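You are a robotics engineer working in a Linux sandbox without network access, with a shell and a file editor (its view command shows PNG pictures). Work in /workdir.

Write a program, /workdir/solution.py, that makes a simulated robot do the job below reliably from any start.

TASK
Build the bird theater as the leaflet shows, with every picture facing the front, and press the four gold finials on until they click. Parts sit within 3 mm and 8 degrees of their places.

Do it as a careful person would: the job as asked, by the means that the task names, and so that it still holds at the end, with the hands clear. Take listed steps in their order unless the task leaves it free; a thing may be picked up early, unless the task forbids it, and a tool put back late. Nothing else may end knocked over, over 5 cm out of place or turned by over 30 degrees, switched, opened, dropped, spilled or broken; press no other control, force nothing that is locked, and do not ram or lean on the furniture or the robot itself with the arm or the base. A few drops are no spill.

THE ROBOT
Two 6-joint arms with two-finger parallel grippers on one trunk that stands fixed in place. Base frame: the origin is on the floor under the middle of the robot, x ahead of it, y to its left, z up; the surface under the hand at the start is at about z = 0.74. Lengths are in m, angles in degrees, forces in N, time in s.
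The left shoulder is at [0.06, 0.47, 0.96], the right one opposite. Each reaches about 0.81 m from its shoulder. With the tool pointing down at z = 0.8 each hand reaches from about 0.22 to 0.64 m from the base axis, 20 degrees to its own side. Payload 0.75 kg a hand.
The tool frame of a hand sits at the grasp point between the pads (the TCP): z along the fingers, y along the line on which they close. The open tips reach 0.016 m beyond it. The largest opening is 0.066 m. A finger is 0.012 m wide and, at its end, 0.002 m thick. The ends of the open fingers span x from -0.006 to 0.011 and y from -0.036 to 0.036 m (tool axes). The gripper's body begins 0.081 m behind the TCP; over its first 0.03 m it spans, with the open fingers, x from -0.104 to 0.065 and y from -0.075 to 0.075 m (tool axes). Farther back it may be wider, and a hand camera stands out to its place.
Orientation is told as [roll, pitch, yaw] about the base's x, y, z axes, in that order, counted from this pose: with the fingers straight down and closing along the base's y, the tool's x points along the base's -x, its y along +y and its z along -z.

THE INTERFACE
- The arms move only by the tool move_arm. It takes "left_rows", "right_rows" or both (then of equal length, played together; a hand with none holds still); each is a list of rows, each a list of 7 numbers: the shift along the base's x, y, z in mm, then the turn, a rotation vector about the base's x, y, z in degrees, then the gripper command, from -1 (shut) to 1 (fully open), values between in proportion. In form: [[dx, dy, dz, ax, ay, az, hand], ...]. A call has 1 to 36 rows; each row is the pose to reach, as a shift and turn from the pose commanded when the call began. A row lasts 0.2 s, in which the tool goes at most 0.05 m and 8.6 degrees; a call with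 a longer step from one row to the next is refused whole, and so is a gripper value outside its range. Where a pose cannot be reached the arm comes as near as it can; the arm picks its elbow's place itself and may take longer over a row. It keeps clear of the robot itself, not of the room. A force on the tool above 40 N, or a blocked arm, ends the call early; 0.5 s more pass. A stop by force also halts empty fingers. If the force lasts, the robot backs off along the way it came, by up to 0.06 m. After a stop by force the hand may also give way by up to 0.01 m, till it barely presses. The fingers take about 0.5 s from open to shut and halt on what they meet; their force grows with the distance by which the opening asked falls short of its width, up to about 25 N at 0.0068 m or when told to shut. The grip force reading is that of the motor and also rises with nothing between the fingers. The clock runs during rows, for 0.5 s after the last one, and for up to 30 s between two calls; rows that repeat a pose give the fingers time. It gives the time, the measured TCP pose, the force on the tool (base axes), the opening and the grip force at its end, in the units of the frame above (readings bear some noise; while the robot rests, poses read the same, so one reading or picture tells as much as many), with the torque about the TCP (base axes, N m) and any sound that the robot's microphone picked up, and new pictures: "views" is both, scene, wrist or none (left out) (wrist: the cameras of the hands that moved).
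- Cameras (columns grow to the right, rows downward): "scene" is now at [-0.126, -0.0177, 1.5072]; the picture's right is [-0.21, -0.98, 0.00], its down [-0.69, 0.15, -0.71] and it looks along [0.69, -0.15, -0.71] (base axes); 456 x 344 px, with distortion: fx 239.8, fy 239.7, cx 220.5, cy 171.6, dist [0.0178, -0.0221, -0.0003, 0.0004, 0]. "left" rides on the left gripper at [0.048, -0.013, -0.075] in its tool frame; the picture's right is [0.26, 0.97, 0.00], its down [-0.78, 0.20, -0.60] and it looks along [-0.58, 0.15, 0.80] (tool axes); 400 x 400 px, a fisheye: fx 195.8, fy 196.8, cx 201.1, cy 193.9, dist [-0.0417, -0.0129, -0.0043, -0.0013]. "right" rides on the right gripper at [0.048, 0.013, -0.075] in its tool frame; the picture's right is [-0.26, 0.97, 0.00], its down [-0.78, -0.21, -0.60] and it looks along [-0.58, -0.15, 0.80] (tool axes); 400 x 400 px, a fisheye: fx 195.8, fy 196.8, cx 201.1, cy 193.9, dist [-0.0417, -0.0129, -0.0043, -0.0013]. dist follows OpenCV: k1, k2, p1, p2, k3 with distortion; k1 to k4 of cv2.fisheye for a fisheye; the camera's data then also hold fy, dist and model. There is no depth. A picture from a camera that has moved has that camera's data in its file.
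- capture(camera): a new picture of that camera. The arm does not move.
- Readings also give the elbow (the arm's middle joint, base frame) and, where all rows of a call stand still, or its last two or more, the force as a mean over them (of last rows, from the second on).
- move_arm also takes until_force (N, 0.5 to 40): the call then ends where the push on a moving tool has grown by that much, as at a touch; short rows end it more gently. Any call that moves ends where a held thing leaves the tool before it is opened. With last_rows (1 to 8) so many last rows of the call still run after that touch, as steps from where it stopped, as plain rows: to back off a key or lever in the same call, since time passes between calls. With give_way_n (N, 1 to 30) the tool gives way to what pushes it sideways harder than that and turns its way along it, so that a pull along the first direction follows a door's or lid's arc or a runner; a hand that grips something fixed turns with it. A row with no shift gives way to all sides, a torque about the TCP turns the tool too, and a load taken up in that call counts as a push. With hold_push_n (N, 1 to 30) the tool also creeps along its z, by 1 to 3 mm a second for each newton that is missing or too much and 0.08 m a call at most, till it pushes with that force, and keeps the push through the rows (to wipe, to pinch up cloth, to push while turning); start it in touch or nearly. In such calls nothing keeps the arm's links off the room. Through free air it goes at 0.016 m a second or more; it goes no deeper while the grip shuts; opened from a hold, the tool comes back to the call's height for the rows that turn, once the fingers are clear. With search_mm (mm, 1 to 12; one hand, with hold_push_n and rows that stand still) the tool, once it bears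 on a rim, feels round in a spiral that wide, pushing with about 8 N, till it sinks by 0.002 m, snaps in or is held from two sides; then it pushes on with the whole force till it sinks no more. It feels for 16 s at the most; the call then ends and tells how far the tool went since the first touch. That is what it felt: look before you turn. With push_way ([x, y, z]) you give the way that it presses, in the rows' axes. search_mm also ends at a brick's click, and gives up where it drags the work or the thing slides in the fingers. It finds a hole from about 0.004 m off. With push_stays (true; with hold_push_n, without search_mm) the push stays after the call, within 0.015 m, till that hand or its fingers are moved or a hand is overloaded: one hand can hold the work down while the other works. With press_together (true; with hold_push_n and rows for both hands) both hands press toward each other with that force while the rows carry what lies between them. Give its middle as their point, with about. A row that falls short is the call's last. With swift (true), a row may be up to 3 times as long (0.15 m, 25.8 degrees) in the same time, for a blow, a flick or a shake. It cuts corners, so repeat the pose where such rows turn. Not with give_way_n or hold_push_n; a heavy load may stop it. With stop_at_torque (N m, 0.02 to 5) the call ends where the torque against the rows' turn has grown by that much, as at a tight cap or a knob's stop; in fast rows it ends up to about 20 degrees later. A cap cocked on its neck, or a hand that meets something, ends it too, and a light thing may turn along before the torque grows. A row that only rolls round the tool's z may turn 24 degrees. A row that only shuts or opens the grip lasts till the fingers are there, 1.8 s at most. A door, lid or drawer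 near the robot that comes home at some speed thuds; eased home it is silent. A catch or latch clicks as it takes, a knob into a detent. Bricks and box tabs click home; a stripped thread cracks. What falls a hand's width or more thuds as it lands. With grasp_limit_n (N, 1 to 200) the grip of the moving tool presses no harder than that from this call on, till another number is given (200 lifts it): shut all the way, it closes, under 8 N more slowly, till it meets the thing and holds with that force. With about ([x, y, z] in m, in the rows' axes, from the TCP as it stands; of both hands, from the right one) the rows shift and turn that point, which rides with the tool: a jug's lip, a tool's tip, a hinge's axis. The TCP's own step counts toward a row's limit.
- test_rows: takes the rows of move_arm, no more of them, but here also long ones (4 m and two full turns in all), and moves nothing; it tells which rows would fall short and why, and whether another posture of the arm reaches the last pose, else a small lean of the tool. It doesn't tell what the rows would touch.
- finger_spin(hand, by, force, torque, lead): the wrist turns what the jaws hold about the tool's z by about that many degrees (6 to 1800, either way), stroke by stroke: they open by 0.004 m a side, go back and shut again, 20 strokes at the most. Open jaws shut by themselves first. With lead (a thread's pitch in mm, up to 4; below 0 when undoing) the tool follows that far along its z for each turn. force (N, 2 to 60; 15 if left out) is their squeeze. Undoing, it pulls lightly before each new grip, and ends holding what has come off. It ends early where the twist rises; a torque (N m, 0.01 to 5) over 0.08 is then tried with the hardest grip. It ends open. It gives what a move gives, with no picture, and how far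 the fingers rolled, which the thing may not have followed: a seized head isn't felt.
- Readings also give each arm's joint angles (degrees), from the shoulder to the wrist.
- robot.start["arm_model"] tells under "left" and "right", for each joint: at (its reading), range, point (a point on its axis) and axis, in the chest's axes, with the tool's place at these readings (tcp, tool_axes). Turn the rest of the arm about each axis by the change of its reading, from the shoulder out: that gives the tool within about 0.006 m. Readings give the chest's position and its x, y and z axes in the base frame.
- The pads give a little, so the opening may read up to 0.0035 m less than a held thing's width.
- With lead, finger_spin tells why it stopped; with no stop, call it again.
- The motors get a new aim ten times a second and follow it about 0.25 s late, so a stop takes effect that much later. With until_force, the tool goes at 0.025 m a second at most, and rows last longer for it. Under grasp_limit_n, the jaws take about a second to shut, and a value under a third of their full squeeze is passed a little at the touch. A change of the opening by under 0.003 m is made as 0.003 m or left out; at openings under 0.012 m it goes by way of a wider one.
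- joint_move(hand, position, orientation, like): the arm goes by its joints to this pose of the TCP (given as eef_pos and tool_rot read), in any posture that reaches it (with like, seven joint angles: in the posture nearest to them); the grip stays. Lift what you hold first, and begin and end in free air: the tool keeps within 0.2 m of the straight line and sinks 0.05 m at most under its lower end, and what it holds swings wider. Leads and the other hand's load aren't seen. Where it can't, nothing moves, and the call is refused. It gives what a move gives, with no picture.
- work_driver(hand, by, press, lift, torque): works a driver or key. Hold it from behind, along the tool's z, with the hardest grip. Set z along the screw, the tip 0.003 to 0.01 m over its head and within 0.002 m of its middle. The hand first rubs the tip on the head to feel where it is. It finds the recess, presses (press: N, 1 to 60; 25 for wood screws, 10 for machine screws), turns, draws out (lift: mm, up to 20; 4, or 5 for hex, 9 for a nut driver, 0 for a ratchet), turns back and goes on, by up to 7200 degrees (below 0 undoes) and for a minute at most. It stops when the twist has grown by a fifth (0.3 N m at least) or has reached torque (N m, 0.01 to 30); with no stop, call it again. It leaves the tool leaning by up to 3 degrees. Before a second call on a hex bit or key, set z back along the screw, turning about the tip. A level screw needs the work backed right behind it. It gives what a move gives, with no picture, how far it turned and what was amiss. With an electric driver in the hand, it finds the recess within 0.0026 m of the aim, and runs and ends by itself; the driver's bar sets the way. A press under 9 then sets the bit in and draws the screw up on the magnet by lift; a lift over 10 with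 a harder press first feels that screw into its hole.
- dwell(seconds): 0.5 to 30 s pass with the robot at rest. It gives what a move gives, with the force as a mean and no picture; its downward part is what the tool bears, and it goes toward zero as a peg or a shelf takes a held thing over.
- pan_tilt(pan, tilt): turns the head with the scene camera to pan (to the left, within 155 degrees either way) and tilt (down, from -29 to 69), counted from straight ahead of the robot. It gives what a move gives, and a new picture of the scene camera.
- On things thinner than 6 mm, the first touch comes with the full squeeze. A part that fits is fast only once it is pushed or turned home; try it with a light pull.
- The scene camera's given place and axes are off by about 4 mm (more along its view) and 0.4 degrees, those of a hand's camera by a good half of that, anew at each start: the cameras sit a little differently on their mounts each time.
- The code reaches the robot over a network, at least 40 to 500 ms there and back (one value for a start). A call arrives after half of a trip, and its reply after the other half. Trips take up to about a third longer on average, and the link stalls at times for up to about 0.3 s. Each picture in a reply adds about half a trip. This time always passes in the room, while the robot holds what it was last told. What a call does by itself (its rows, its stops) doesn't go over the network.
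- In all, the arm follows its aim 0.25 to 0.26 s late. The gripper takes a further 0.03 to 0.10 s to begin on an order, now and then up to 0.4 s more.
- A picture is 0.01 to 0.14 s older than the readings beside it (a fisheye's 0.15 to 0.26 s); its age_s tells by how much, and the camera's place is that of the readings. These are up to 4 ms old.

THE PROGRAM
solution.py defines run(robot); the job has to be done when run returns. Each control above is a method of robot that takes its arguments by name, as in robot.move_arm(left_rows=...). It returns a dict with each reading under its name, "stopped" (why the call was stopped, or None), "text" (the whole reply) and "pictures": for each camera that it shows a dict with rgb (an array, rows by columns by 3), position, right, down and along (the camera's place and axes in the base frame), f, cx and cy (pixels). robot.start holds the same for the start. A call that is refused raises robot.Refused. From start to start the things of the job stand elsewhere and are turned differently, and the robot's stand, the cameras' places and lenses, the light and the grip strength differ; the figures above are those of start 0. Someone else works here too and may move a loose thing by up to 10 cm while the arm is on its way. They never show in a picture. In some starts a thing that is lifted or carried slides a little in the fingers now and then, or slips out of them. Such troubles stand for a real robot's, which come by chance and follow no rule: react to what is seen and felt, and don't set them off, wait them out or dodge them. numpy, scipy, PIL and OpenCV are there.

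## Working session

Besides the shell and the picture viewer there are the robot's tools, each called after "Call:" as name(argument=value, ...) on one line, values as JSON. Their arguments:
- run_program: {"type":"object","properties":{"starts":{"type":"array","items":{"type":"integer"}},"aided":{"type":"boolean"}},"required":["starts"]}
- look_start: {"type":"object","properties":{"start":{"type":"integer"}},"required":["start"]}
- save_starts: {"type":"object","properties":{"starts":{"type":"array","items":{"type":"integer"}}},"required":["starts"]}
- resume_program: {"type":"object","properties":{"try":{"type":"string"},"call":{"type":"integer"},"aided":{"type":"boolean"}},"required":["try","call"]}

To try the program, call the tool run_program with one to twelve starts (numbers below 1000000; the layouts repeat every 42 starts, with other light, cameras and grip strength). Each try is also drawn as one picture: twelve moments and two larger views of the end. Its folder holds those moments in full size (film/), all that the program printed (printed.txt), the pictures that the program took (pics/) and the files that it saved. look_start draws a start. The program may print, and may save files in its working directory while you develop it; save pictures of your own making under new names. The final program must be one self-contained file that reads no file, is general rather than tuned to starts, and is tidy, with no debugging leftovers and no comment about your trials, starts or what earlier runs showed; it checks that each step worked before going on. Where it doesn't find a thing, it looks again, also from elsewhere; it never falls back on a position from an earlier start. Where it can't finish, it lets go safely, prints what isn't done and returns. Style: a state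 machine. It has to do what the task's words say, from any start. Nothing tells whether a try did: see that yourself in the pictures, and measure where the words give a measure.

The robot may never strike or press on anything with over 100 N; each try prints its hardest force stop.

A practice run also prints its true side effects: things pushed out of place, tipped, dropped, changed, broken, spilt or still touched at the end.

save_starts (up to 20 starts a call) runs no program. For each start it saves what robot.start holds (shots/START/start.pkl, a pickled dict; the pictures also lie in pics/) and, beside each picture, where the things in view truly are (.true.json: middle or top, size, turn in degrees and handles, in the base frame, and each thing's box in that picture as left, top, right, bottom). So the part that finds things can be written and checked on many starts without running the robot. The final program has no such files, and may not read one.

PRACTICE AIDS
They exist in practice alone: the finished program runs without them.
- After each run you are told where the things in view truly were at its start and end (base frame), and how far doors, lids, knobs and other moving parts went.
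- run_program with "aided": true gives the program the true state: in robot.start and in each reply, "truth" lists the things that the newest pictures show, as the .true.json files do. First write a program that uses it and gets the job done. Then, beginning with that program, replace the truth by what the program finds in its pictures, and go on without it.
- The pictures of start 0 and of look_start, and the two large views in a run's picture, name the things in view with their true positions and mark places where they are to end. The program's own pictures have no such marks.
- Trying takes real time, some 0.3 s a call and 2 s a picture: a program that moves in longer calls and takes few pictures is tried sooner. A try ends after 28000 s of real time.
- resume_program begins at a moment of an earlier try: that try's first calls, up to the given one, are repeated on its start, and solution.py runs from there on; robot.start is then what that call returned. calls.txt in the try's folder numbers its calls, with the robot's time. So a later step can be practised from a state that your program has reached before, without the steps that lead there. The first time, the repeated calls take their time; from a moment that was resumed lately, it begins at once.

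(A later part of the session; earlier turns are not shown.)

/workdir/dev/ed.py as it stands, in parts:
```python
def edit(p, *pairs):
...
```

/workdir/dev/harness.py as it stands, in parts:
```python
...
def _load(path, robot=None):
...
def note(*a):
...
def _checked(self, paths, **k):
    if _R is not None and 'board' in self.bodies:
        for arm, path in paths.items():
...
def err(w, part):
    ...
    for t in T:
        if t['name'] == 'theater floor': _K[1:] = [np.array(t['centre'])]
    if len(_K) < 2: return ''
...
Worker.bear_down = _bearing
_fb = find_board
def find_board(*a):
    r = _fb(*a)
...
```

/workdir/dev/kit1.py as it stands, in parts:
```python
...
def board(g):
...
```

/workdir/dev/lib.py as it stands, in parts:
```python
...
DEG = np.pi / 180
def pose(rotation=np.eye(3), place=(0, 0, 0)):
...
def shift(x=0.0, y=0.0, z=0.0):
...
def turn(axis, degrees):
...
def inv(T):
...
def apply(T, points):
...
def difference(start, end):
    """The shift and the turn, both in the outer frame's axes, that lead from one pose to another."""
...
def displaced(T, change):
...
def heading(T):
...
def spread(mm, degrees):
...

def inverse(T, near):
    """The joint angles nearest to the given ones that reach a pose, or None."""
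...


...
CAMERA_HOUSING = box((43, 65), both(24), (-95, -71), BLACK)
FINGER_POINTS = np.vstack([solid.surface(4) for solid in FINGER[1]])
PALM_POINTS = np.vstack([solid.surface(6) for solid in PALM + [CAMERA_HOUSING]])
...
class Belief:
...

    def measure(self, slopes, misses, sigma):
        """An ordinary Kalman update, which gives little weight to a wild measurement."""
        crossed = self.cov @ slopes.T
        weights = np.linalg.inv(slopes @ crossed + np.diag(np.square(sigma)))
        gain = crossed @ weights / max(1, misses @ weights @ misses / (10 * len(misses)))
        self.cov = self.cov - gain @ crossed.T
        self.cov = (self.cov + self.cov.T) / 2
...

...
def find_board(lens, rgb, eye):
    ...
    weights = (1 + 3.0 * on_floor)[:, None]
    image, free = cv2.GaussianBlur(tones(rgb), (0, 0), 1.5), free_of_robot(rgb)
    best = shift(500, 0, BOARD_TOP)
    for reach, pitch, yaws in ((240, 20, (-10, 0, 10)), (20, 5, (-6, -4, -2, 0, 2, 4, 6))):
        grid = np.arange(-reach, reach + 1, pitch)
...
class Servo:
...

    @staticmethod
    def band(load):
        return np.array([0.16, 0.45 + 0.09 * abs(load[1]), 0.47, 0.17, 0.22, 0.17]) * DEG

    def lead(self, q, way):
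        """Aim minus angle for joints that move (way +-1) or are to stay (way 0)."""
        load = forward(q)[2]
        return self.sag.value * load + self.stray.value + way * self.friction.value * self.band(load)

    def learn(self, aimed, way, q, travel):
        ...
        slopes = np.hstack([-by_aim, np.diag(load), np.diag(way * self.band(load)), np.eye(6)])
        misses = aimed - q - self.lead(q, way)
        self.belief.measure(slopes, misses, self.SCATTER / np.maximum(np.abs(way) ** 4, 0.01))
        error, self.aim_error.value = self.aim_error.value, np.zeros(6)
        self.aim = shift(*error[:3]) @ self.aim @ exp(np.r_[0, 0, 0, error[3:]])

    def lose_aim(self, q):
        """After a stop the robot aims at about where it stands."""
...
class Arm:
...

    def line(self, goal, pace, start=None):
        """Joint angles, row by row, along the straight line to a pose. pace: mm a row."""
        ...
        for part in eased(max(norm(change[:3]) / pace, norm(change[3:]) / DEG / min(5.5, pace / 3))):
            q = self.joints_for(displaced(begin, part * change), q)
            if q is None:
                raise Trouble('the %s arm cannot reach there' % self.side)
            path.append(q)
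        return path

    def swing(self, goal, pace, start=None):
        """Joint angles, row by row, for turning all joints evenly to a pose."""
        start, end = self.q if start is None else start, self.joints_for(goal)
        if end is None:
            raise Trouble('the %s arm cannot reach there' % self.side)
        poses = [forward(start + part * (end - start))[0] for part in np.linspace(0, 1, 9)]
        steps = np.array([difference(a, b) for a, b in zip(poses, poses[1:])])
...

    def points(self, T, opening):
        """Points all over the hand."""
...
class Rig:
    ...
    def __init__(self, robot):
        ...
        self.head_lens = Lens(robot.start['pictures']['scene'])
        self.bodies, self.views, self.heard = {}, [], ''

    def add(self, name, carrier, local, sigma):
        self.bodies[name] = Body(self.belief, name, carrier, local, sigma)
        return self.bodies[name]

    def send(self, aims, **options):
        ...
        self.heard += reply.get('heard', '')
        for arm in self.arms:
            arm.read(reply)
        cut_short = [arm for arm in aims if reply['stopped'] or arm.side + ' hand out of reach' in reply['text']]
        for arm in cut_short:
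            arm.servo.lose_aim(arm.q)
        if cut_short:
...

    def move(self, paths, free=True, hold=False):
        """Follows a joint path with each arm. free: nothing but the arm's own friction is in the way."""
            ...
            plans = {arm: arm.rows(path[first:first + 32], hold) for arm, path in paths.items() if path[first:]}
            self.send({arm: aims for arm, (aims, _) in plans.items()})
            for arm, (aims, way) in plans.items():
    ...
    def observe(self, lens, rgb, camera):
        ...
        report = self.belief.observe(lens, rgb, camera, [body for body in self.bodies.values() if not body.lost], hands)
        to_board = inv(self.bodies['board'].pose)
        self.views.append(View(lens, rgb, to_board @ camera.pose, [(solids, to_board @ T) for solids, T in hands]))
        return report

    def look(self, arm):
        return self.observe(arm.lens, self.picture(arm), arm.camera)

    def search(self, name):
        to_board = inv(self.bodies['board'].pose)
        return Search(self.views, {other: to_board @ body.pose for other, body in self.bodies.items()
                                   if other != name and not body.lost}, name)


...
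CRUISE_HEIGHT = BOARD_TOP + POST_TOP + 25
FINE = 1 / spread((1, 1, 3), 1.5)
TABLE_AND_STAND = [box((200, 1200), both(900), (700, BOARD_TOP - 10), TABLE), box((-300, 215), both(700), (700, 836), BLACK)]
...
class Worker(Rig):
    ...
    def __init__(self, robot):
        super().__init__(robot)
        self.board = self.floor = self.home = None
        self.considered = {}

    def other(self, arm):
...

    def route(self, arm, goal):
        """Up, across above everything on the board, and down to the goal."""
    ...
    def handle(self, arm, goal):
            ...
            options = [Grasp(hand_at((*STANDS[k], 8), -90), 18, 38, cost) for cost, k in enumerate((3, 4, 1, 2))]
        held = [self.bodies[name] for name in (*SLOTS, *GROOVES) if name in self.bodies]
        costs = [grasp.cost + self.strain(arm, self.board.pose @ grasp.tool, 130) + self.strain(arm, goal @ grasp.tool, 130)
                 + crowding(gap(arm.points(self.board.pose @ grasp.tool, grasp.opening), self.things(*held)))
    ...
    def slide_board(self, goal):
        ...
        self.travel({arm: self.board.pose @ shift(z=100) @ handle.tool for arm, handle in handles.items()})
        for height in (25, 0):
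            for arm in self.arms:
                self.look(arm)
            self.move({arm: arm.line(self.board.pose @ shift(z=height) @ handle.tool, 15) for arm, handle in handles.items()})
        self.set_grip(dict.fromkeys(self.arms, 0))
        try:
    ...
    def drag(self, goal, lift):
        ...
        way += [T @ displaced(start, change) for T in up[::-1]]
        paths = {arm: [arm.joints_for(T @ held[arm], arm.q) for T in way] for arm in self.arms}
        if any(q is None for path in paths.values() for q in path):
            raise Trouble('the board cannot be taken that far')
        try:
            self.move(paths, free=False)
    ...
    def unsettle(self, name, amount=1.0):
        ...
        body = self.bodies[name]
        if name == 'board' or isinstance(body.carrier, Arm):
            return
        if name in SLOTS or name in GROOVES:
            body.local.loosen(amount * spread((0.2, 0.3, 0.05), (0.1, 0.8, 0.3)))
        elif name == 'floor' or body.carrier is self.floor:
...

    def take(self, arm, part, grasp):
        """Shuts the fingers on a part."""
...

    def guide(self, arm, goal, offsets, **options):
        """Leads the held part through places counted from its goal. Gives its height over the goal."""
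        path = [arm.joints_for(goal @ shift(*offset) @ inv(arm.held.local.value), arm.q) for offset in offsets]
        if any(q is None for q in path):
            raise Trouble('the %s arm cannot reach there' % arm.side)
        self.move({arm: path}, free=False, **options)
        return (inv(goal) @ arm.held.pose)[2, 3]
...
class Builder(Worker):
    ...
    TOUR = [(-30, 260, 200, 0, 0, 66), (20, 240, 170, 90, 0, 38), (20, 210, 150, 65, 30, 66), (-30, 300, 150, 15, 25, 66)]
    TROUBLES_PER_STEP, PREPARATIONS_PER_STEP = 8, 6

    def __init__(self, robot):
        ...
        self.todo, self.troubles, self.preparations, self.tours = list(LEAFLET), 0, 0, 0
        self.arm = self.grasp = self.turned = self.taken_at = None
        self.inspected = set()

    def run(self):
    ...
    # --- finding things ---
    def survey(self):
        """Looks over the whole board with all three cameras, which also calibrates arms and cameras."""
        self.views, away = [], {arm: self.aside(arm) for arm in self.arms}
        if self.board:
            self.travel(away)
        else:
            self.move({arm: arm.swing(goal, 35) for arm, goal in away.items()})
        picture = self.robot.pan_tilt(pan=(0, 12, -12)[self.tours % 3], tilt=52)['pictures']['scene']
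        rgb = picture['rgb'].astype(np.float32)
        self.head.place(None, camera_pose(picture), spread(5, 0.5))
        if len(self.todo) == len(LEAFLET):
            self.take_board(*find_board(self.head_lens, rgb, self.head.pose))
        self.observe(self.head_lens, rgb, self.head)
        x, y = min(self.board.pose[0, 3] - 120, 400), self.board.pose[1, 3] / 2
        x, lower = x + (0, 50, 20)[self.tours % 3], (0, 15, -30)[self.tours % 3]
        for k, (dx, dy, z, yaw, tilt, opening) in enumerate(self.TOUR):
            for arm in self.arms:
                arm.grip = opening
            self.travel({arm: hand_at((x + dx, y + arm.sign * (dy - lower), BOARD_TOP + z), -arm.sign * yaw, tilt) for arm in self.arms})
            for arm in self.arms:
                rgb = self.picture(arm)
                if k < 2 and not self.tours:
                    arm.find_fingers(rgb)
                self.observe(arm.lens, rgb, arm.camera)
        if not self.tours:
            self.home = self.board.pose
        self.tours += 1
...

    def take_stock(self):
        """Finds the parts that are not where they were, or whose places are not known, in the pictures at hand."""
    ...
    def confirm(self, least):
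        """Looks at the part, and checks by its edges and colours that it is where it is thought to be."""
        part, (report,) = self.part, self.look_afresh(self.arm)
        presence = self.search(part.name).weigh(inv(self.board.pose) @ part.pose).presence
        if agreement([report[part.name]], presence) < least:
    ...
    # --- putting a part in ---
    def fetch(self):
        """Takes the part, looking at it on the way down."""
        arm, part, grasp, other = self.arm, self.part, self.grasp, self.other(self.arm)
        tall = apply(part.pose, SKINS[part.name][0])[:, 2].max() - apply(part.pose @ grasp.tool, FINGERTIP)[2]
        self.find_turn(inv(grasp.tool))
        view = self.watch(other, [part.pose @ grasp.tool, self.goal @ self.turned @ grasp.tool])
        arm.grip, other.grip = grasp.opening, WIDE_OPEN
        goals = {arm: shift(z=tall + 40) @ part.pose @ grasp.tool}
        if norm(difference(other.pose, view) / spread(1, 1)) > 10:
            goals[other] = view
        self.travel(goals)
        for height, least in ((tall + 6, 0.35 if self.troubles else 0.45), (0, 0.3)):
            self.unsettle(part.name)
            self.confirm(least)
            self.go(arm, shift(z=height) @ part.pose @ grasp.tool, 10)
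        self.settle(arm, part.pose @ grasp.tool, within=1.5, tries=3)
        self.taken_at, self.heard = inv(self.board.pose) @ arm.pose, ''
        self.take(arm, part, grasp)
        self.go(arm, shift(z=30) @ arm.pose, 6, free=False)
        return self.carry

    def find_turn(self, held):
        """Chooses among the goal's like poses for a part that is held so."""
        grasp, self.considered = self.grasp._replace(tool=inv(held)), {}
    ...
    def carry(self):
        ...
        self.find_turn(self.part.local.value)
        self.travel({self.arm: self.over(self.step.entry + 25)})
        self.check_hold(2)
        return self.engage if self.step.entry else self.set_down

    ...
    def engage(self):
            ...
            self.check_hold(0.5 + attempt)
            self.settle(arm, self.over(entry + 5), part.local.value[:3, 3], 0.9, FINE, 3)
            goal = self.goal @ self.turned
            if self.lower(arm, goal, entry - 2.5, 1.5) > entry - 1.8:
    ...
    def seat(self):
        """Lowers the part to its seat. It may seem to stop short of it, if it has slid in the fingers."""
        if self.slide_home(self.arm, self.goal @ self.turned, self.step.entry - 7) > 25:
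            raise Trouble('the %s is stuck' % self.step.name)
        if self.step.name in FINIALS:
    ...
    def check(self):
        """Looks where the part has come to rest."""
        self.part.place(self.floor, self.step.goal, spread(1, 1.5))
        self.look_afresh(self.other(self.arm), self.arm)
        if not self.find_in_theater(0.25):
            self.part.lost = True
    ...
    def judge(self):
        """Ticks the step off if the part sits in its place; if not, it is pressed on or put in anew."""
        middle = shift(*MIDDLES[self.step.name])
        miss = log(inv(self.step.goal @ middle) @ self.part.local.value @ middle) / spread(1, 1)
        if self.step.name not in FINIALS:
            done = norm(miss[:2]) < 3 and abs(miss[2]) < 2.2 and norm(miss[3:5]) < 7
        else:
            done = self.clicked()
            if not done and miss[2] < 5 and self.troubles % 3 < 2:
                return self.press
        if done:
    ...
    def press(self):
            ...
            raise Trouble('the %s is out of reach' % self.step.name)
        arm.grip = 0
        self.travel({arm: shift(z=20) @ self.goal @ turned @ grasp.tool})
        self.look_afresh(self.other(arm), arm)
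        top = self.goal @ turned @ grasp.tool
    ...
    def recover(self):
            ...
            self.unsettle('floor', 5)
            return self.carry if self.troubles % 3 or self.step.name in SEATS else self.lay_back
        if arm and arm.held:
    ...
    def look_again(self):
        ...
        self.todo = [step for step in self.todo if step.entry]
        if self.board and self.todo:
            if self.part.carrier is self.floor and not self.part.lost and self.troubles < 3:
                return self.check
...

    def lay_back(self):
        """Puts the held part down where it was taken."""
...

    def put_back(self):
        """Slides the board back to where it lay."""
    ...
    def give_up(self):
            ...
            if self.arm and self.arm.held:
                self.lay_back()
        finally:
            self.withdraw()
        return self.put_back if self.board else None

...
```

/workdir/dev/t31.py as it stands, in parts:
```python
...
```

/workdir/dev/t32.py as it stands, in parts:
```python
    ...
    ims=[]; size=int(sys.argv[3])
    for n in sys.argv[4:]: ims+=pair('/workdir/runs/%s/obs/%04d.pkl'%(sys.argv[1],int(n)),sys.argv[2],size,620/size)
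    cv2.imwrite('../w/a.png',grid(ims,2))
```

```bash
cd /workdir/dev; cp -r src src_ctx6
cat > p1.py <<'E'
from ed import edit
edit('src/10_geometry.py',
('''def inverse(T, near):''','''def forearm_pose(q):
    return turn(Z, q[0] / DEG) @ turn(Y, q[1] / DEG) @ LINKS[2][1] @ turn(Y, q[2] / DEG)


def inverse(T, near):'''))
edit('src/30_kit.py',
('''FINGER_POINTS =''','''FOREARM_BOX = box((-30, FOREARM + 30), both(45), both(35), BLACK)
FOREARM_POINTS = FOREARM_BOX.surface(20)
FINGER_POINTS ='''))
edit('src/40_belief.py',
('''    def measure(self, slopes, misses, sigma):
        """An ordinary Kalman update, which gives little weight to a wild measurement."""
        crossed = self.cov @ slopes.T
        weights = np.linalg.inv(slopes @ crossed + np.diag(np.square(sigma)))
        gain = crossed @ weights / max(1, misses @ weights @ misses / (10 * len(misses)))
''','''    def weights(self, slopes, sigma):
        return np.linalg.inv(slopes @ self.cov @ slopes.T + np.diag(np.square(sigma)))

    def surprise(self, slopes, misses, sigma):
        """About 1 for a measurement that is as near to what was expected as it should be."""
        return misses @ self.weights(slopes, sigma) @ misses / len(misses)

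    def measure(self, slopes, misses, sigma):
        """An ordinary Kalman update, which gives little weight to a wild measurement."""
        crossed = self.cov @ slopes.T
        gain = crossed @ self.weights(slopes, sigma) / max(1, self.surprise(slopes, misses, sigma) / 10)
'''))
s=open('src/45_search.py').read()
a,b=s.index('def find_board'),s.index('    image, free = cv2.GaussianBlur(tones(rgb)')
s=s[:a]+'''def find_board(lens, rgb, eye, known, best):
    """The pose, near a guess, at which the colours of the board, of the known things on it and of the
    table around it agree best with a picture, and how well."""
    things = [([box(both(186), both(410), (-12, -10), TABLE)], np.eye(4))] + [(SOLIDS[name], T) for name, T in known.items()]
    drawn, nearness, owners = draw(lens, inv(best) @ eye, things)
    v, u = 4 * np.array(np.nonzero(owners[::4, ::4] >= 0))
    points = apply(inv(best) @ eye, lens.rays(np.stack([u, v], 1)) / nearness[v, u, None])
    colours, weights = drawn[v, u], 1 + 3.0 * (owners[v, u, None] > 1)
'''+s[b:].replace('''    best = shift(500, 0, BOARD_TOP)
''','')
open('src/45_search.py','w').write(s)
edit('src/50_arm.py',
('''        misses = aimed - q - self.lead(q, way)
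        self.belief.measure(slopes, misses, self.SCATTER / np.maximum(np.abs(way) ** 4, 0.01))
''','''        measurement = slopes, aimed - q - self.lead(q, way), self.SCATTER / np.maximum(np.abs(way) ** 4, 0.01)
        if self.belief.surprise(*measurement) > 6:
            self.doubt_aim()
        self.belief.measure(*measurement)
'''),
('''    def lose_aim(self, q):''','''    def doubt_aim(self):
        self.aim_error.loosen(spread(4, 0.8))

    def lose_aim(self, q):'''),
('''    def line(self, goal, pace, start=None):''','''    def reach(self, T, near=None):
        q = self.joints_for(T, near)
        if q is None:
            raise Trouble('the %s arm cannot reach there' % self.side)
        return q

    def line(self, goal, pace, start=None):'''),
('''            q = self.joints_for(displaced(begin, part * change), q)
            if q is None:
                raise Trouble('the %s arm cannot reach there' % self.side)
            path.append(q)
''','''            q = self.reach(displaced(begin, part * change), q)
            path.append(q)
'''),
('''    def swing(self, goal, pace, start=None):
        """Joint angles, row by row, for turning all joints evenly to a pose."""
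        start, end = self.q if start is None else start, self.joints_for(goal)
        if end is None:
            raise Trouble('the %s arm cannot reach there' % self.side)
''','''    @staticmethod
    def swing(start, end, pace):
        """Joint angles, row by row, for turning all joints evenly."""
'''),
('''    def points(self, T, opening):''','''    def forearm(self, q):
        return self.base.pose @ forearm_pose(q)

    def points(self, T, opening):'''),
('''        for arm in self.arms:
            arm.read(reply)
''','''        for arm in self.arms:
            arm.read(reply)
            if reply['stopped']:
                arm.servo.doubt_aim()
'''),
('''    def move(self, paths, free=True, hold=False):''','''    def move(self, paths, free=True, hold=False, **options):'''),
('''            self.send({arm: aims for arm, (aims, _) in plans.items()})''','''            self.send({arm: aims for arm, (aims, _) in plans.items()}, **options)'''),
('''    def look(self, arm):
        return self.observe(arm.lens, self.picture(arm), arm.camera)

    def search(self, name):
        to_board = inv(self.bodies['board'].pose)
        return Search(self.views, {other: to_board @ body.pose for other, body in self.bodies.items()
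                                   if other != name and not body.lost}, name)
''','''    def known(self, but=None):
        """The poses on the board of the things that are not lost."""
        to_board = inv(self.board.pose)
        return {name: to_board @ body.pose for name, body in self.bodies.items() if name != but and not body.lost}

    def look_from_head(self, pan, seek):
        """Looks at the board with the scene camera. seek: the board may be far from where it is thought to be."""
        picture = self.robot.pan_tilt(pan=pan, tilt=52)['pictures']['scene']
        rgb = picture['rgb'].astype(np.float32)
        self.head.place(None, camera_pose(picture), spread(5, 0.5))
        if seek:
            T, score = find_board(self.head_lens, rgb, self.head.pose, self.known(), self.board.pose)
            if score < 0.3:
                raise Trouble('the board is not to be seen')
            self.board.place(None, T, spread((6, 6, 0.3), (0.05, 0.2, 1.5)))
        self.observe(self.head_lens, rgb, self.head)

    def look(self, arm, rgb=None):
        """Looks with a hand's camera. If the board does not fit the picture, it is sought anew."""
        rgb = self.picture(arm) if rgb is None else rgb
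        for again in (False, True):
            if again:
                self.look_from_head(0, seek=True)
            report = self.observe(arm.lens, rgb, arm.camera)
            if report['board'][0] < 100 or report['board'][1] > 0.22:
                return report
            self.views.pop()
        raise Trouble('the board is not where it was')

    def search(self, name):
        return Search(self.views, self.known(but=name), name)
'''),
('''        self.bodies, self.views, self.heard = {}, [], ''

    def add(self, name, carrier, local, sigma):
        self.bodies[name] = Body(self.belief, name, carrier, local, sigma)
        return self.bodies[name]
''','''        self.board = Body(self.belief, 'board', None, shift(500, 0, BOARD_TOP), spread(1, 1))
        self.floor = Body(self.belief, 'floor', self.board, np.eye(4), spread((0.4, 0.4, 0.1), (0.05, 0.05, 0.3)))
        self.bodies, self.views, self.heard = {'board': self.board, 'floor': self.floor}, [], ''
        for name in ['green card', 'yellow card', 'brown card', 'red card', 'sky card', *SLOTS, 'roof', *WALLS, *FINIALS]:
            self.bodies[name] = Body(self.belief, name, self.board, np.eye(4), spread(1, 1))
            self.bodies[name].lost = True
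'''),
('''        to_board = inv(self.bodies['board'].pose)
        self.views.append''','''        to_board = inv(self.board.pose)
        self.views.append'''))
s=open('src/60_skills.py').read()
a,b=s.index('    def route(self, arm, goal):'),s.index('    @staticmethod\n    def aside')
s=s[:a]+'''    def route(self, arm, goal, folded):
        """Up, across above everything on the board, and down to the goal. folded: the arm is drawn in on the way."""
        path, end = arm.line(self.aloft(arm, arm.pose), 20), arm.reach(self.aloft(arm, goal))
        for stop in [np.r_[q[0], FOLDED, q[3:]] for q in (path[-1], end) if folded] + [end]:
            for q in arm.swing(path[-1], stop, 28 if arm.held else 38):
                raised = arm.joints_for(self.aloft(arm, arm.pose_at(q)), q)
                path.append(q if raised is None else raised)
        return path + arm.line(goal, 20, path[-1])

    def closeness(self, paths):
        """By how much the arms come too near to each other on their paths."""
        count, total = max(map(len, paths.values())), 0
        for row in list(range(0, count, 2)) + [count]:
            left, right = [paths[arm][:row + 1][-1] if arm in paths else arm.q for arm in self.arms]
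            points = np.vstack([self.outline(self.left, self.left.pose_at(left)), apply(self.left.forearm(left), FOREARM_POINTS)])
            things = self.right.things(self.right.pose_at(right)) + [([FOREARM_BOX], self.right.forearm(right))]
            total += (25 - gap(points, things, 25)) ** 2
        return total

    def travel(self, goals):
        """Takes arms to their goals by the way on which they keep clear of each other best."""
        both_go, best = {**{arm: self.aside(arm) for arm in self.arms}, **goals}, (np.inf, None)
        for ends, folded in ((goals, False), (goals, True), (both_go, True)):
            if best[0] > 0:
                paths = {arm: self.route(arm, goal, folded) for arm, goal in ends.items()}
                best = min(best, (self.closeness(paths), paths), key=lambda option: option[0])
        self.move(best[1])

    def approach(self, arm, goal, *later):
        """Takes an arm to a goal, and the other one to where it can watch, clear of the first one's later poses."""
        other = self.other(arm)
        view, other.grip = self.watch(other, [goal, *later]), WIDE_OPEN
        there = norm(difference(other.pose, view) / spread(1, 1)) < 10
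        self.travel({arm: goal} if there else {arm: goal, other: view})

'''+s[b:]
open('src/60_skills.py','w').write(s)
edit('src/60_skills.py',
('''FINE = 1 /''','''FOLDED = np.array([-25, 125]) * DEG     # shoulder and elbow of an arm that is drawn in
BUMP = 20                               # newtons at which a move through what should be free air ends
FINE = 1 /'''),
('''        self.board = self.floor = self.home = None
        self.considered = {}
''','''        self.home, self.considered = None, {}
'''),
('''        held = [self.bodies[name] for name in (*SLOTS, *GROOVES) if name in self.bodies]
''','''        held = [self.bodies[name] for name in SEATS]
'''),
('''        for height in (25, 0):
            for arm in self.arms:
                self.look(arm)
            self.move({arm: arm.line(self.board.pose @ shift(z=height) @ handle.tool, 15) for arm, handle in handles.items()})
''','''        for height, pace, options in ((25, 15, {}), (0, 5, {'until_force': BUMP})):
            for arm in self.arms:
                self.look(arm)
            self.move({arm: arm.line(self.board.pose @ shift(z=height) @ handle.tool, pace)
                       for arm, handle in handles.items()}, **options)
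'''),
('''        if name == 'board' or isinstance(body.carrier, Arm):
            return
        if name in SLOTS or name in GROOVES:
''','''        if isinstance(body.carrier, Arm):
            return
        if name == 'board':
            body.local.loosen(amount * spread((0.3, 0.3, 0.02), (0.005, 0.02, 0.05)))
        elif name in SEATS:
'''),
('''    def take(self, arm, part, grasp):''','''    @staticmethod
    def stance(part):
        """The pose in which a part is taken. One that leans in a slot is drawn upright, or it would wedge there."""
        T = part.pose
        if part.name not in SEATS or T[2, 2] < 0.9:
            return T
        return shift(*apply(T, 7 * Z)) @ turn(Z, heading(T)) @ shift(z=-7)

    def take(self, arm, part, grasp):'''),
('''    def guide(self, arm, goal, offsets, **options):''','''    def lift(self, arm):
        """Lifts the held part a little. If it does not come free, it is let go where it is."""
        start, name = arm.pose, arm.held.name
        for height in (12, 30):
            self.go(arm, shift(z=height) @ start, 5, free=False)
            if arm.pose[2, 3] < start[2, 3] + height - 5:
                self.go(arm, start, 5, free=False)
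                self.let_go(arm, arm.opening + 14)
                raise Trouble('the %s is wedged' % name)

    def guide(self, arm, goal, offsets, **options):'''),
('''        path = [arm.joints_for(goal @ shift(*offset) @ inv(arm.held.local.value), arm.q) for offset in offsets]
        if any(q is None for q in path):
            raise Trouble('the %s arm cannot reach there' % arm.side)
''','''        path = [arm.reach(goal @ shift(*offset) @ inv(arm.held.local.value), arm.q) for offset in offsets]
'''),
('''        paths = {arm: [arm.joints_for(T @ held[arm], arm.q) for T in way] for arm in self.arms}
        if any(q is None for path in paths.values() for q in path):
            raise Trouble('the board cannot be taken that far')
''','''        paths = {arm: [arm.reach(T @ held[arm], arm.q) for T in way] for arm in self.arms}
'''))
s=open('src/70_builder.py').read()
a,b=s.index('    def survey(self):'),s.index('    def take_stock(self):')
s=s[:a]+'''    def survey(self):
        """Looks over the whole board with all three cameras, which also calibrates arms and cameras."""
        self.views, away, first = [], {arm: self.aside(arm) for arm in self.arms}, self.home is None
        if first:
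            self.move({arm: arm.swing(arm.q, arm.reach(goal), 35) for arm, goal in away.items()})
        else:
            self.travel(away)
        self.tours += 1
        pan, forth, inward = self.TOUR_VARIANTS[self.tours % len(self.TOUR_VARIANTS)]
        self.look_from_head(pan, seek=first)
        x, y = min(self.board.pose[0, 3] - 120, 400) + forth, self.board.pose[1, 3] / 2
        self.home = self.board.pose if first else self.home
        for k, (dx, dy, z, yaw, tilt, opening) in enumerate(self.TOUR):
            for arm in self.arms:
                arm.grip = opening
            self.travel({arm: hand_at((x + dx, y + arm.sign * (dy - inward), BOARD_TOP + z), -arm.sign * yaw, tilt)
                         for arm in self.arms})
            for arm in self.arms:
                rgb = self.picture(arm)
                if first and k < 2:
                    arm.find_fingers(rgb)
                self.look(arm, rgb)
        self.home = self.board.pose if first else self.home
        return self.take_stock

'''+s[b:]
a,b=s.index('    def fetch(self):'),s.index('    def find_turn(self, held):')
s=s[:a]+'''    def fetch(self):
        """Takes the part, looking at it on the way down."""
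        arm, part, grasp = self.arm, self.part, self.grasp

        def above(height):
            return shift(z=height) @ self.stance(part) @ grasp.tool

        tall = apply(part.pose, SKINS[part.name][0])[:, 2].max() - apply(above(0), FINGERTIP)[2]
        self.find_turn(inv(grasp.tool))
        arm.grip = grasp.opening
        self.approach(arm, above(tall + 40), above(0), self.goal @ self.turned @ grasp.tool)
        self.confirm(0.35 if self.troubles else 0.45)
        self.go(arm, above(tall + 6), 10)
        self.confirm(0.3)
        self.settle(arm, above(tall + 6), within=4, tries=3)
        self.go(arm, above(0), 5, until_force=BUMP)
        self.settle(arm, above(0), within=1.5, tries=3)
        self.heard, self.felt = '', np.inf
        self.take(arm, part, grasp)
        self.lift(arm)
        return self.carry

'''+s[b:]
a,b=s.index('    def lay_back(self):'),s.index('    def put_back(self):')
s=s[:a]+'''    def lay_down(self):
        """Puts the held part on a free place of the board, upright or lying as suits the way it is held."""
        arm, part = self.arm, self.part
        place = self.free_places(part.name)[0]
        rests = [resting(part.name, np.eye(4))] if part.name in SEATS else [rest for rest, _ in RESTS[part.name]]
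        tools = [place @ turn(Z, yaw) @ rest @ inv(part.local.value) for rest in rests for yaw in range(0, 360, 30)]
        self.considered = {}
        tool = min(tools, key=lambda T: min(self.strain(arm, T, 130), 1e3) + min(self.hindrance(part.name, T, self.grasp.opening), 1e2))
        self.travel({arm: shift(z=25) @ tool})
        self.go(arm, shift(z=-1) @ tool, 3, free=False)
        self.let_go(arm, self.grasp.opening)
        return self.look_again

'''+s[b:]
open('src/70_builder.py','w').write(s)
edit('src/70_builder.py',
('''    TROUBLES_PER_STEP, PREP''','''    TOUR_VARIANTS = [(-12, 20, -30), (0, 0, 0), (12, 50, 15)]     # the head's pan; the hands' shift ahead and inward
    TROUBLES_PER_STEP, PREP'''),
('''        self.arm = self.grasp = self.turned = self.taken_at = None
        self.inspected = set()
''','''        self.arm = self.grasp = self.turned = None
        self.inspected, self.felt = set(), np.inf
'''),
('''        part, (report,) = self.part, self.look_afresh(self.arm)
''','''        self.unsettle(self.step.name)
        part, (report,) = self.part, self.look_afresh(self.arm)
'''),
('''        self.travel({self.arm: self.over(self.step.entry + 25)})
        self.check_hold(2)
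''','''        self.approach(self.arm, self.over(self.step.entry + 25), self.over(0))
        self.unsettle('board')
        self.check_hold(2)
'''),
('''            self.settle(arm, self.over(entry + 5), part.local.value[:3, 3], 0.9, FINE, 3)
''','''            if self.settle(arm, self.over(entry + 5), part.local.value[:3, 3], 0.9, FINE, 3) > 3:
                continue
'''),
('''        if self.slide_home(self.arm, self.goal @ self.turned, self.step.entry - 7) > 25:
''','''        self.felt = self.slide_home(self.arm, self.goal @ self.turned, self.step.entry - 7)
        if self.felt > 25:
'''),
('''        self.part.place(self.floor, self.step.goal, spread(1, 1.5))
''','''        self.part.place(self.floor, self.step.goal, spread(1, 1.5))
        self.unsettle('board')
'''),
('''        """Ticks the step off if the part sits in its place; if not, it is pressed on or put in anew."""''',
'''        """Ticks the step off if the part sits in its place; if not, it is pressed on or put in anew.
        In the theater's shade a height is seen less well than it was felt."""'''),
('''            done = norm(miss[:2]) < 3 and abs(miss[2]) < 2.2 and norm(miss[3:5]) < 7
        else:
            done = self.clicked()
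            if not done and miss[2] < 5 and self.troubles % 3 < 2:
''','''            done = norm(miss[:2]) < 3 and abs(miss[2]) < (5 if self.felt < 1.8 or miss[2] < 0 else 2.2) and norm(miss[3:5]) < 7
        else:
            done = self.clicked() or (self.troubles > 2 and miss[2] < 0.7)
            if not done and miss[2] < 6:
'''),
('''        arm.grip = 0
        self.travel({arm: shift(z=20) @ self.goal @ turned @ grasp.tool})
''','''        arm.grip, top = 0, self.goal @ turned @ grasp.tool
        self.approach(arm, shift(z=20) @ top, top)
'''),
('''self.step.name in SEATS else self.lay_back''','''self.step.name in SEATS else self.lay_down'''),
('''        if self.board and self.todo:
''','''        if self.todo:
'''),
('''                self.lay_back()
''','''                self.lay_down()
'''),
('''        return self.put_back if self.board else None''','''        return None if self.home is None else self.put_back'''))
edit('harness.py',
("if _R is not None and 'board' in self.bodies:","if _R is not None and self.home is not None:"),
('''_fb = find_board''','''_learn = Servo.doubt_aim
def _doubt(self):
    if _R is not None: note('  DOUBT')
    return _learn(self)
Servo.doubt_aim = _doubt
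_close = Worker.closeness
def _closeness(self, paths):
    t = time.process_time(); r = _close(self, paths)
    if r > 0 and _R is not None: note('  NEAR', [a.side for a in paths], max(map(len, paths.values())), '%.0f' % r, '%.1fs' % (time.process_time() - t))
    return r
Worker.closeness = _closeness
_fb = find_board'''))
E
python p1.py && ./mk e13.py && cat > t33.py <<'E'
from lib import *
from lib import _load
import glob,time
rng=np.random.default_rng(0)
for f in sorted(glob.glob('/workdir/runs/02[234]*/obs/*.pkl')):
    n=int(f[-8:-4])
    if n!=2 and not (f.split('/')[3] in('024_start119','024_start115','024_start85','023_start0','023_start14') and open(f,'rb').read().count(b'')>0 and os.path.exists(f.replace('obs/%04d.pkl'%n,'pics/%03d_scene.png'%n))): continue
    w,lens,rgb,cam,truth=_load(f)
    if cam.carrier: continue
    t=[t for t in truth or [] if t['name']=='theater floor']
    known={k:v for k,v in w.known().items()}
    guess=shift(500,0,750) if n==2 else w.board.pose@shift(*rng.uniform(-80,80,2))@turn(Z,rng.uniform(-8,8))
    t0=time.time(); T,s=find_board(lens,rgb.astype(np.float32),cam.pose,known,guess)
    print(f.split('/')[3],n,len(known),(T[:2,3]-w.board.pose[:2,3]).round(),round(heading(T)),'%.2f'%s,'%.1fs'%(time.time()-t0))
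E
export OMP_NUM_THREADS=1; ls ../runs/024_start119/pics | head -5; python t33.py
```

```text
000_left.json
000_left.png
000_right.json
000_right.png
000_scene.jsonTraceback (most recent call last):
  File "/workdir/dev/t33.py", line 11, in <module>
    known={k:v for k,v in w.known().items()}
                          ~~~~~~~^^
  File "/workdir/dev/lib.py", line 1154, in known
    return {name: to_board @ body.pose for name, body in self.bodies.items() if name != but and not body.lost}
                                                                                                    ^^^^^^^^^
AttributeError: 'Body' object has no attribute 'lost'
```

```bash
cd /workdir/dev; export OMP_NUM_THREADS=1; sed -i 's/^rng=/Body.lost=False\nrng=/' t33.py; python t33.py
```

```text
022_start0 2 2 [10.  0.] 2 0.67 0.4s
022_start1 2 2 [0. 0.] 0 0.64 0.3s
022_start13 2 2 [5. 5.] 0 0.61 0.4s
022_start14 2 2 [10.  5.] 0 0.59 0.4s
022_start15 2 2 [5. 0.] 0 0.66 0.4s
022_start16 2 2 [5. 0.] 0 0.59 0.3s
022_start22 2 2 [5. 5.] 0 0.52 0.3s
022_start3 2 2 [5. 5.] 0 0.64 0.3s
022_start31 2 2 [5. 0.] 0 0.58 0.4s
022_start33 2 2 [ 5. 10.] 0 0.64 0.4s
022_start36 2 2 [5. 0.] 0 0.66 0.4s
022_start9 2 2 [5. 0.] 0 0.66 0.3s
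023_start0 2 2 [5. 5.] 0 0.64 0.4s
023_start14 2 2 [0. 5.] 0 0.66 0.5s
023_start15 2 2 [5. 0.] 0 0.66 0.4s
023_start22 2 2 [5. 5.] 0 0.56 0.3s
024_start103 2 2 [5. 5.] 0 0.65 0.3s
024_start106 2 2 [5. 5.] 0 0.67 0.4s
024_start115 2 2 [5. 5.] 0 0.55 0.3s
024_start117 2 2 [5. 5.] 0 0.64 0.4s
024_start118 2 2 [5. 5.] 0 0.65 0.4s
024_start119 2 2 [5. 5.] 0 0.57 0.3s
024_start122 2 2 [10.  5.] 2 0.63 0.4s
024_start85 2 2 [5. 0.] 0 0.65 0.3s
024_start89 2 2 [5. 5.] 0 0.64 0.3s
024_start91 2 2 [0. 5.] 0 0.67 0.3s
024_start94 2 2 [5. 5.] 0 0.62 0.4s
024_start99 2 2 [5. 5.] 0 0.54 0.3s
```

```bash
cd /workdir/dev; export OMP_NUM_THREADS=1; cat > t33.py <<'E'
from lib import *
from lib import _load
import glob,time,re
rng=np.random.default_rng(0)
for d in sorted(glob.glob('/workdir/runs/02[34]*')):
  for l in open(d+'/out.txt'):
    if 'look head' not in l: continue
    n=int(l[1:].split()[0])
    if n==2: continue
    for k in range(4):
        w,lens,rgb,cam,truth=_load(d+'/obs/%04d.pkl'%n); rgb=rgb.astype(np.float32); old=w.board.pose
        guess=old@shift(*rng.uniform(-90,90,2))@turn(Z,rng.uniform(-8,8))
        t0=time.time(); T,s=find_board(lens,rgb,cam.pose,w.known(),guess)
        w.board.place(None,T,spread((6,6,.3),(.05,.2,1.5))); w.views=[]; r=w.observe(lens,rgb,cam)
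        print(d[-12:],n,len(w.known()),(T[:2,3]-old[:2,3]).round(),round(heading(T)),'%.2f'%s,(w.board.pose[:2,3]-old[:2,3]).round(),'%.1f'%heading(w.board.pose),np.round(r['board'],2))
E
python t33.py
```

```text
s/023_start0 92 16 [5. 1.] 1 0.86 [8. 1.] -0.0 [366.96   0.7 ]
s/023_start0 92 16 [4. 1.] 1 0.84 [8. 1.] -0.0 [368.2   0.7]
s/023_start0 92 16 [5. 1.] 1 0.86 [8. 2.] 0.0 [365.91   0.7 ]
s/023_start0 92 16 [6. 1.] 0 0.86 [8. 1.] -0.0 [368.24   0.7 ]
/023_start14 105 16 [-1.  2.] -1 0.81 [2. 2.] -0.2 [408.12   0.52]
/023_start14 105 16 [2. 1.] 0 0.80 [4. 2.] -0.1 [410.07   0.52]
/023_start14 105 16 [1. 0.] 0 0.81 [3. 1.] -0.1 [410.46   0.52]
/023_start14 105 16 [4. 4.] 0 0.81 [4. 3.] -0.0 [410.83   0.52]
/023_start15 610 16 [72. 10.] 0 0.72 [69.  8.] 0.7 [389.27   0.5 ]
/023_start15 610 16 [73.  5.] 0 0.71 [69.  6.] 0.7 [390.28   0.51]
/023_start15 610 16 [72.  9.] 0 0.72 [69.  8.] 0.7 [392.32   0.5 ]
/023_start15 610 16 [75.  5.] 1 0.71 [70.  6.] 0.7 [394.86   0.51]
/023_start15 630 16 [67. -1.] 2 0.74 [62. -0.] 1.0 [371.34   0.5 ]
/023_start15 630 16 [69. -1.] 0 0.72 [63. -0.] 0.8 [368.65   0.51]
/023_start15 630 16 [68. -4.] 1 0.72 [62. -3.] 0.8 [365.77   0.5 ]
/023_start15 630 16 [69. -3.] 1 0.71 [63. -2.] 0.8 [368.51   0.51]
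/023_start15 650 16 [65.  2.] 2 0.72 [61.  2.] 0.9 [340.78   0.53]
/023_start15 650 16 [65. -0.] 0 0.71 [61. -0.] 0.6 [332.78   0.53]
/023_start15 650 16 [66.  2.] 2 0.71 [62.  2.] 0.9 [337.94   0.53]
/023_start15 650 16 [61.  2.] 2 0.73 [59.  2.] 0.9 [341.25   0.53]
/023_start15 670 16 [64.  2.] 0 0.72 [60.  2.] 0.7 [396.2    0.51]
/023_start15 670 16 [63.  2.] 0 0.74 [59.  2.] 0.6 [397.29   0.51]
/023_start15 670 16 [63.  1.] 1 0.70 [59.  1.] 0.7 [398.85   0.51]
/023_start15 670 16 [63.  2.] 2 0.72 [59.  2.] 0.8 [395.21   0.51]
/023_start15 690 16 [64.  3.] 1 0.72 [60.  2.] 0.9 [368.08   0.5 ]
/023_start15 690 16 [61. -1.] 1 0.71 [58. -0.] 0.9 [368.94   0.51]
/023_start15 690 16 [65.  3.] 1 0.71 [60.  2.] 0.9 [369.02   0.51]
/023_start15 690 16 [65.  2.] 1 0.72 [60.  2.] 1.0 [368.     0.51]
/023_start15 710 16 [62.  3.] 0 0.74 [58.  2.] 0.8 [345.     0.54]
/023_start15 710 16 [63.  1.] 1 0.68 [59.  1.] 0.7 [341.21   0.54]
/023_start15 710 16 [61.  1.] 1 0.72 [58.  1.] 0.8 [341.25   0.54]
/023_start15 710 16 [66.  0.] 0 0.67 [60.  1.] 0.6 [339.45   0.53]
024_start103 109 16 [-1. -3.] 1 0.78 [-0. -2.] 0.2 [294.91   0.53]
024_start103 109 16 [-2.  1.] 0 0.81 [-1. -0.] 0.2 [295.61   0.52]
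024_start103 109 16 [-1. -0.] 1 0.81 [-0. -1.] 0.3 [290.9    0.53]
024_start103 109 16 [-1.  1.] -1 0.80 [-0. -0.] 0.2 [294.73   0.52]
024_start115 318 16 [ 4. -1.] 0 0.63 [3. 0.] 0.2 [380.16   0.52]
024_start115 318 16 [7. 1.] 0 0.65 [5. 1.] 0.2 [377.97   0.52]
024_start115 318 16 [2. 3.] 1 0.67 [3. 2.] 0.3 [378.17   0.52]
024_start115 318 16 [5. 1.] -1 0.66 [4. 1.] 0.1 [381.66   0.52]
024_start115 471 16 [ 1. -4.] 1 0.66 [ 2. -2.] 0.3 [334.99   0.53]
024_start115 471 16 [-1. -2.] 0 0.70 [ 1. -2.] 0.2 [335.42   0.53]
024_start115 471 16 [-1. -2.] 0 0.67 [ 1. -2.] 0.2 [333.29   0.53]
024_start115 471 16 [ 2. -4.] 1 0.66 [ 3. -3.] 0.3 [335.25   0.53]
024_start115 497 16 [-5. -1.] -1 0.64 [-1. -1.] -0.0 [307.02   0.53]
024_start115 497 16 [ 1. -2.] 0 0.68 [ 3. -1.] 0.2 [305.44   0.52]
024_start115 497 16 [2. 0.] -1 0.69 [3. 0.] -0.1 [283.26   0.55]
024_start115 497 16 [1. 2.] 0 0.66 [3. 1.] 0.2 [307.45   0.54]
024_start119 393 16 [12. -6.] -1 0.76 [ 8. -3.] -0.4 [358.88   0.72]
024_start119 393 16 [12. -4.] -1 0.80 [ 8. -2.] -0.3 [359.08   0.72]
024_start119 393 16 [11. -2.] -1 0.77 [ 8. -0.] -0.3 [354.48   0.72]
024_start119 393 16 [10. -2.] -1 0.83 [ 7. -0.] -0.3 [358.45   0.72]
/024_start85 116 16 [-9. -6.] 0 0.79 [-5. -6.] -0.1 [286.48   0.53]
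/024_start85 116 16 [-9. -3.] -1 0.78 [-5. -5.] -0.2 [280.59   0.53]
/024_start85 116 16 [-5. -5.] 1 0.78 [-3. -5.] -0.0 [285.47   0.53]
/024_start85 116 16 [-9. -5.] 0 0.79 [-5. -6.] -0.1 [282.83   0.53]
```

```bash
cd /workdir/dev; export OMP_NUM_THREADS=1; cat > t34.py <<'E'
from lib import *
from lib import _load
import glob,time
for f in sorted(glob.glob('/workdir/runs/024_start115/snap/press*'))+sorted(glob.glob('/workdir/runs/024_start115/snap/recover*')):
    w=_load(f); print(f[-24:],[a.pose[:3,3].round() for a in w.arms])
    both={a:w.aside(a) for a in w.arms}
    for ends,folded in ((both,False),(both,True),({w.left:both[w.left]},False),({w.left:both[w.left]},True)):
        t=time.time(); p={a:w.route(a,g,folded) for a,g in ends.items()}
        print('  ',len(ends),folded,max(map(len,p.values())),round(w.closeness(p)),'%.1fs'%(time.time()-t), 'min z',[round(min(w.outline(a,a.pose_at(q))[:,2].min() for q in path[6:])) for a,path in p.items()], 'step',[np.max([norm(difference(forward(q)[0],forward(r)[0])[:3]) for q,r in zip(path,path[1:])]).round() for path in p.values()],[np.max([norm(difference(forward(q)[0],forward(r)[0])[3:])/DEG for q,r in zip(path,path[1:])]).round(1) for path in p.values()])
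E
python t34.py
```

```text
ap/press_finial2_416.pkl [array([249., -67., 860.]), array([358., -48., 923.])]
   2 False 28 0 0.1s min z [904, 970] step [np.float64(37.0), np.float64(37.0)] [np.float64(4.1), np.float64(3.5)]
   2 True 35 650 0.1s min z [965, 989] step [np.float64(36.0), np.float64(36.0)] [np.float64(6.4), np.float64(6.4)]
   1 False 28 3708 0.1s min z [904] step [np.float64(37.0)] [np.float64(4.1)]
   1 True 35 0 0.1s min z [965] step [np.float64(36.0)] [np.float64(6.4)]
ap/press_finial2_421.pkl [array([331.,  14., 941.]), array([365., -49., 929.])]
   2 False 20 1079 0.1s min z [945, 973] step [np.float64(37.0), np.float64(37.0)] [np.float64(4.1), np.float64(3.4)]
   2 True 27 1362 0.1s min z [988, 988] step [np.float64(37.0), np.float64(37.0)] [np.float64(6.2), np.float64(6.4)]
   1 False 20 3118 0.0s min z [945] step [np.float64(37.0)] [np.float64(4.1)]
   1 True 27 1969 0.1s min z [988] step [np.float64(37.0)] [np.float64(6.2)]
ap/press_finial4_539.pkl [array([248., -68., 857.]), array([355., -49., 918.])]
   2 False 28 0 0.1s min z [904, 966] step [np.float64(37.0), np.float64(38.0)] [np.float64(4.1), np.float64(3.5)]
   2 True 35 920 0.1s min z [965, 988] step [np.float64(36.0), np.float64(36.0)] [np.float64(6.4), np.float64(6.5)]
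   1 False 28 4062 0.1s min z [904] step [np.float64(37.0)] [np.float64(4.1)]
   1 True 35 3 0.1s min z [965] step [np.float64(36.0)] [np.float64(6.4)]
/recover_finial2_417.pkl [array([332.,  13., 931.]), array([359., -48., 925.])]
   2 False 20 1686 0.1s min z [938, 971] step [np.float64(37.0), np.float64(37.0)] [np.float64(4.2), np.float64(3.5)]
   2 True 28 2233 0.1s min z [989, 989] step [np.float64(34.0), np.float64(37.0)] [np.float64(6.3), np.float64(6.4)]
   1 False 20 3654 0.1s min z [938] step [np.float64(37.0)] [np.float64(4.2)]
   1 True 28 2908 0.1s min z [989] step [np.float64(34.0)] [np.float64(6.3)]
/recover_finial2_422.pkl [array([353.,  84., 976.]), array([364., -48., 930.])]
   2 False 16 904 0.1s min z [969, 974] step [np.float64(37.0), np.float64(37.0)] [np.float64(4.2), np.float64(3.5)]
   2 True 24 904 0.1s min z [989, 988] step [np.float64(32.0), np.float64(37.0)] [np.float64(5.8), np.float64(6.4)]
   1 False 16 1002 0.0s min z [969] step [np.float64(37.0)] [np.float64(4.2)]
   1 True 24 906 0.1s min z [989] step [np.float64(32.0)] [np.float64(5.8)]
/recover_finial2_444.pkl [array([ 331.,  428., 1021.]), array([357., -42., 915.])]Traceback (most recent call last):
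  File "/workdir/dev/t34.py", line 9, in <module>
    print('  ',len(ends),folded,max(map(len,p.values())),round(w.closeness(p)),'%.1fs'%(time.time()-t), 'min z',[round(min(w.outline(a,a.pose_at(q))[:,2].min() for q in path[6:])) for a,path in p.items()], 'step',[np.max([norm(difference(forward(q)[0],forward(r)[0])[:3]) for q,r in zip(path,path[1:])]).round() for path in p.values()],[np.max([norm(difference(forward(q)[0],forward(r)[0])[3:])/DEG for q,r in zip(path,path[1:])]).round(1) for path in p.values()])
                                                                                                                       ~~~^^^^^^^^^^^^^^^^^^^^^^^^^^^^^^^^^^^^^^^^^^^^^^^^^^^^^^^^
ValueError: min() iterable argument is empty
```

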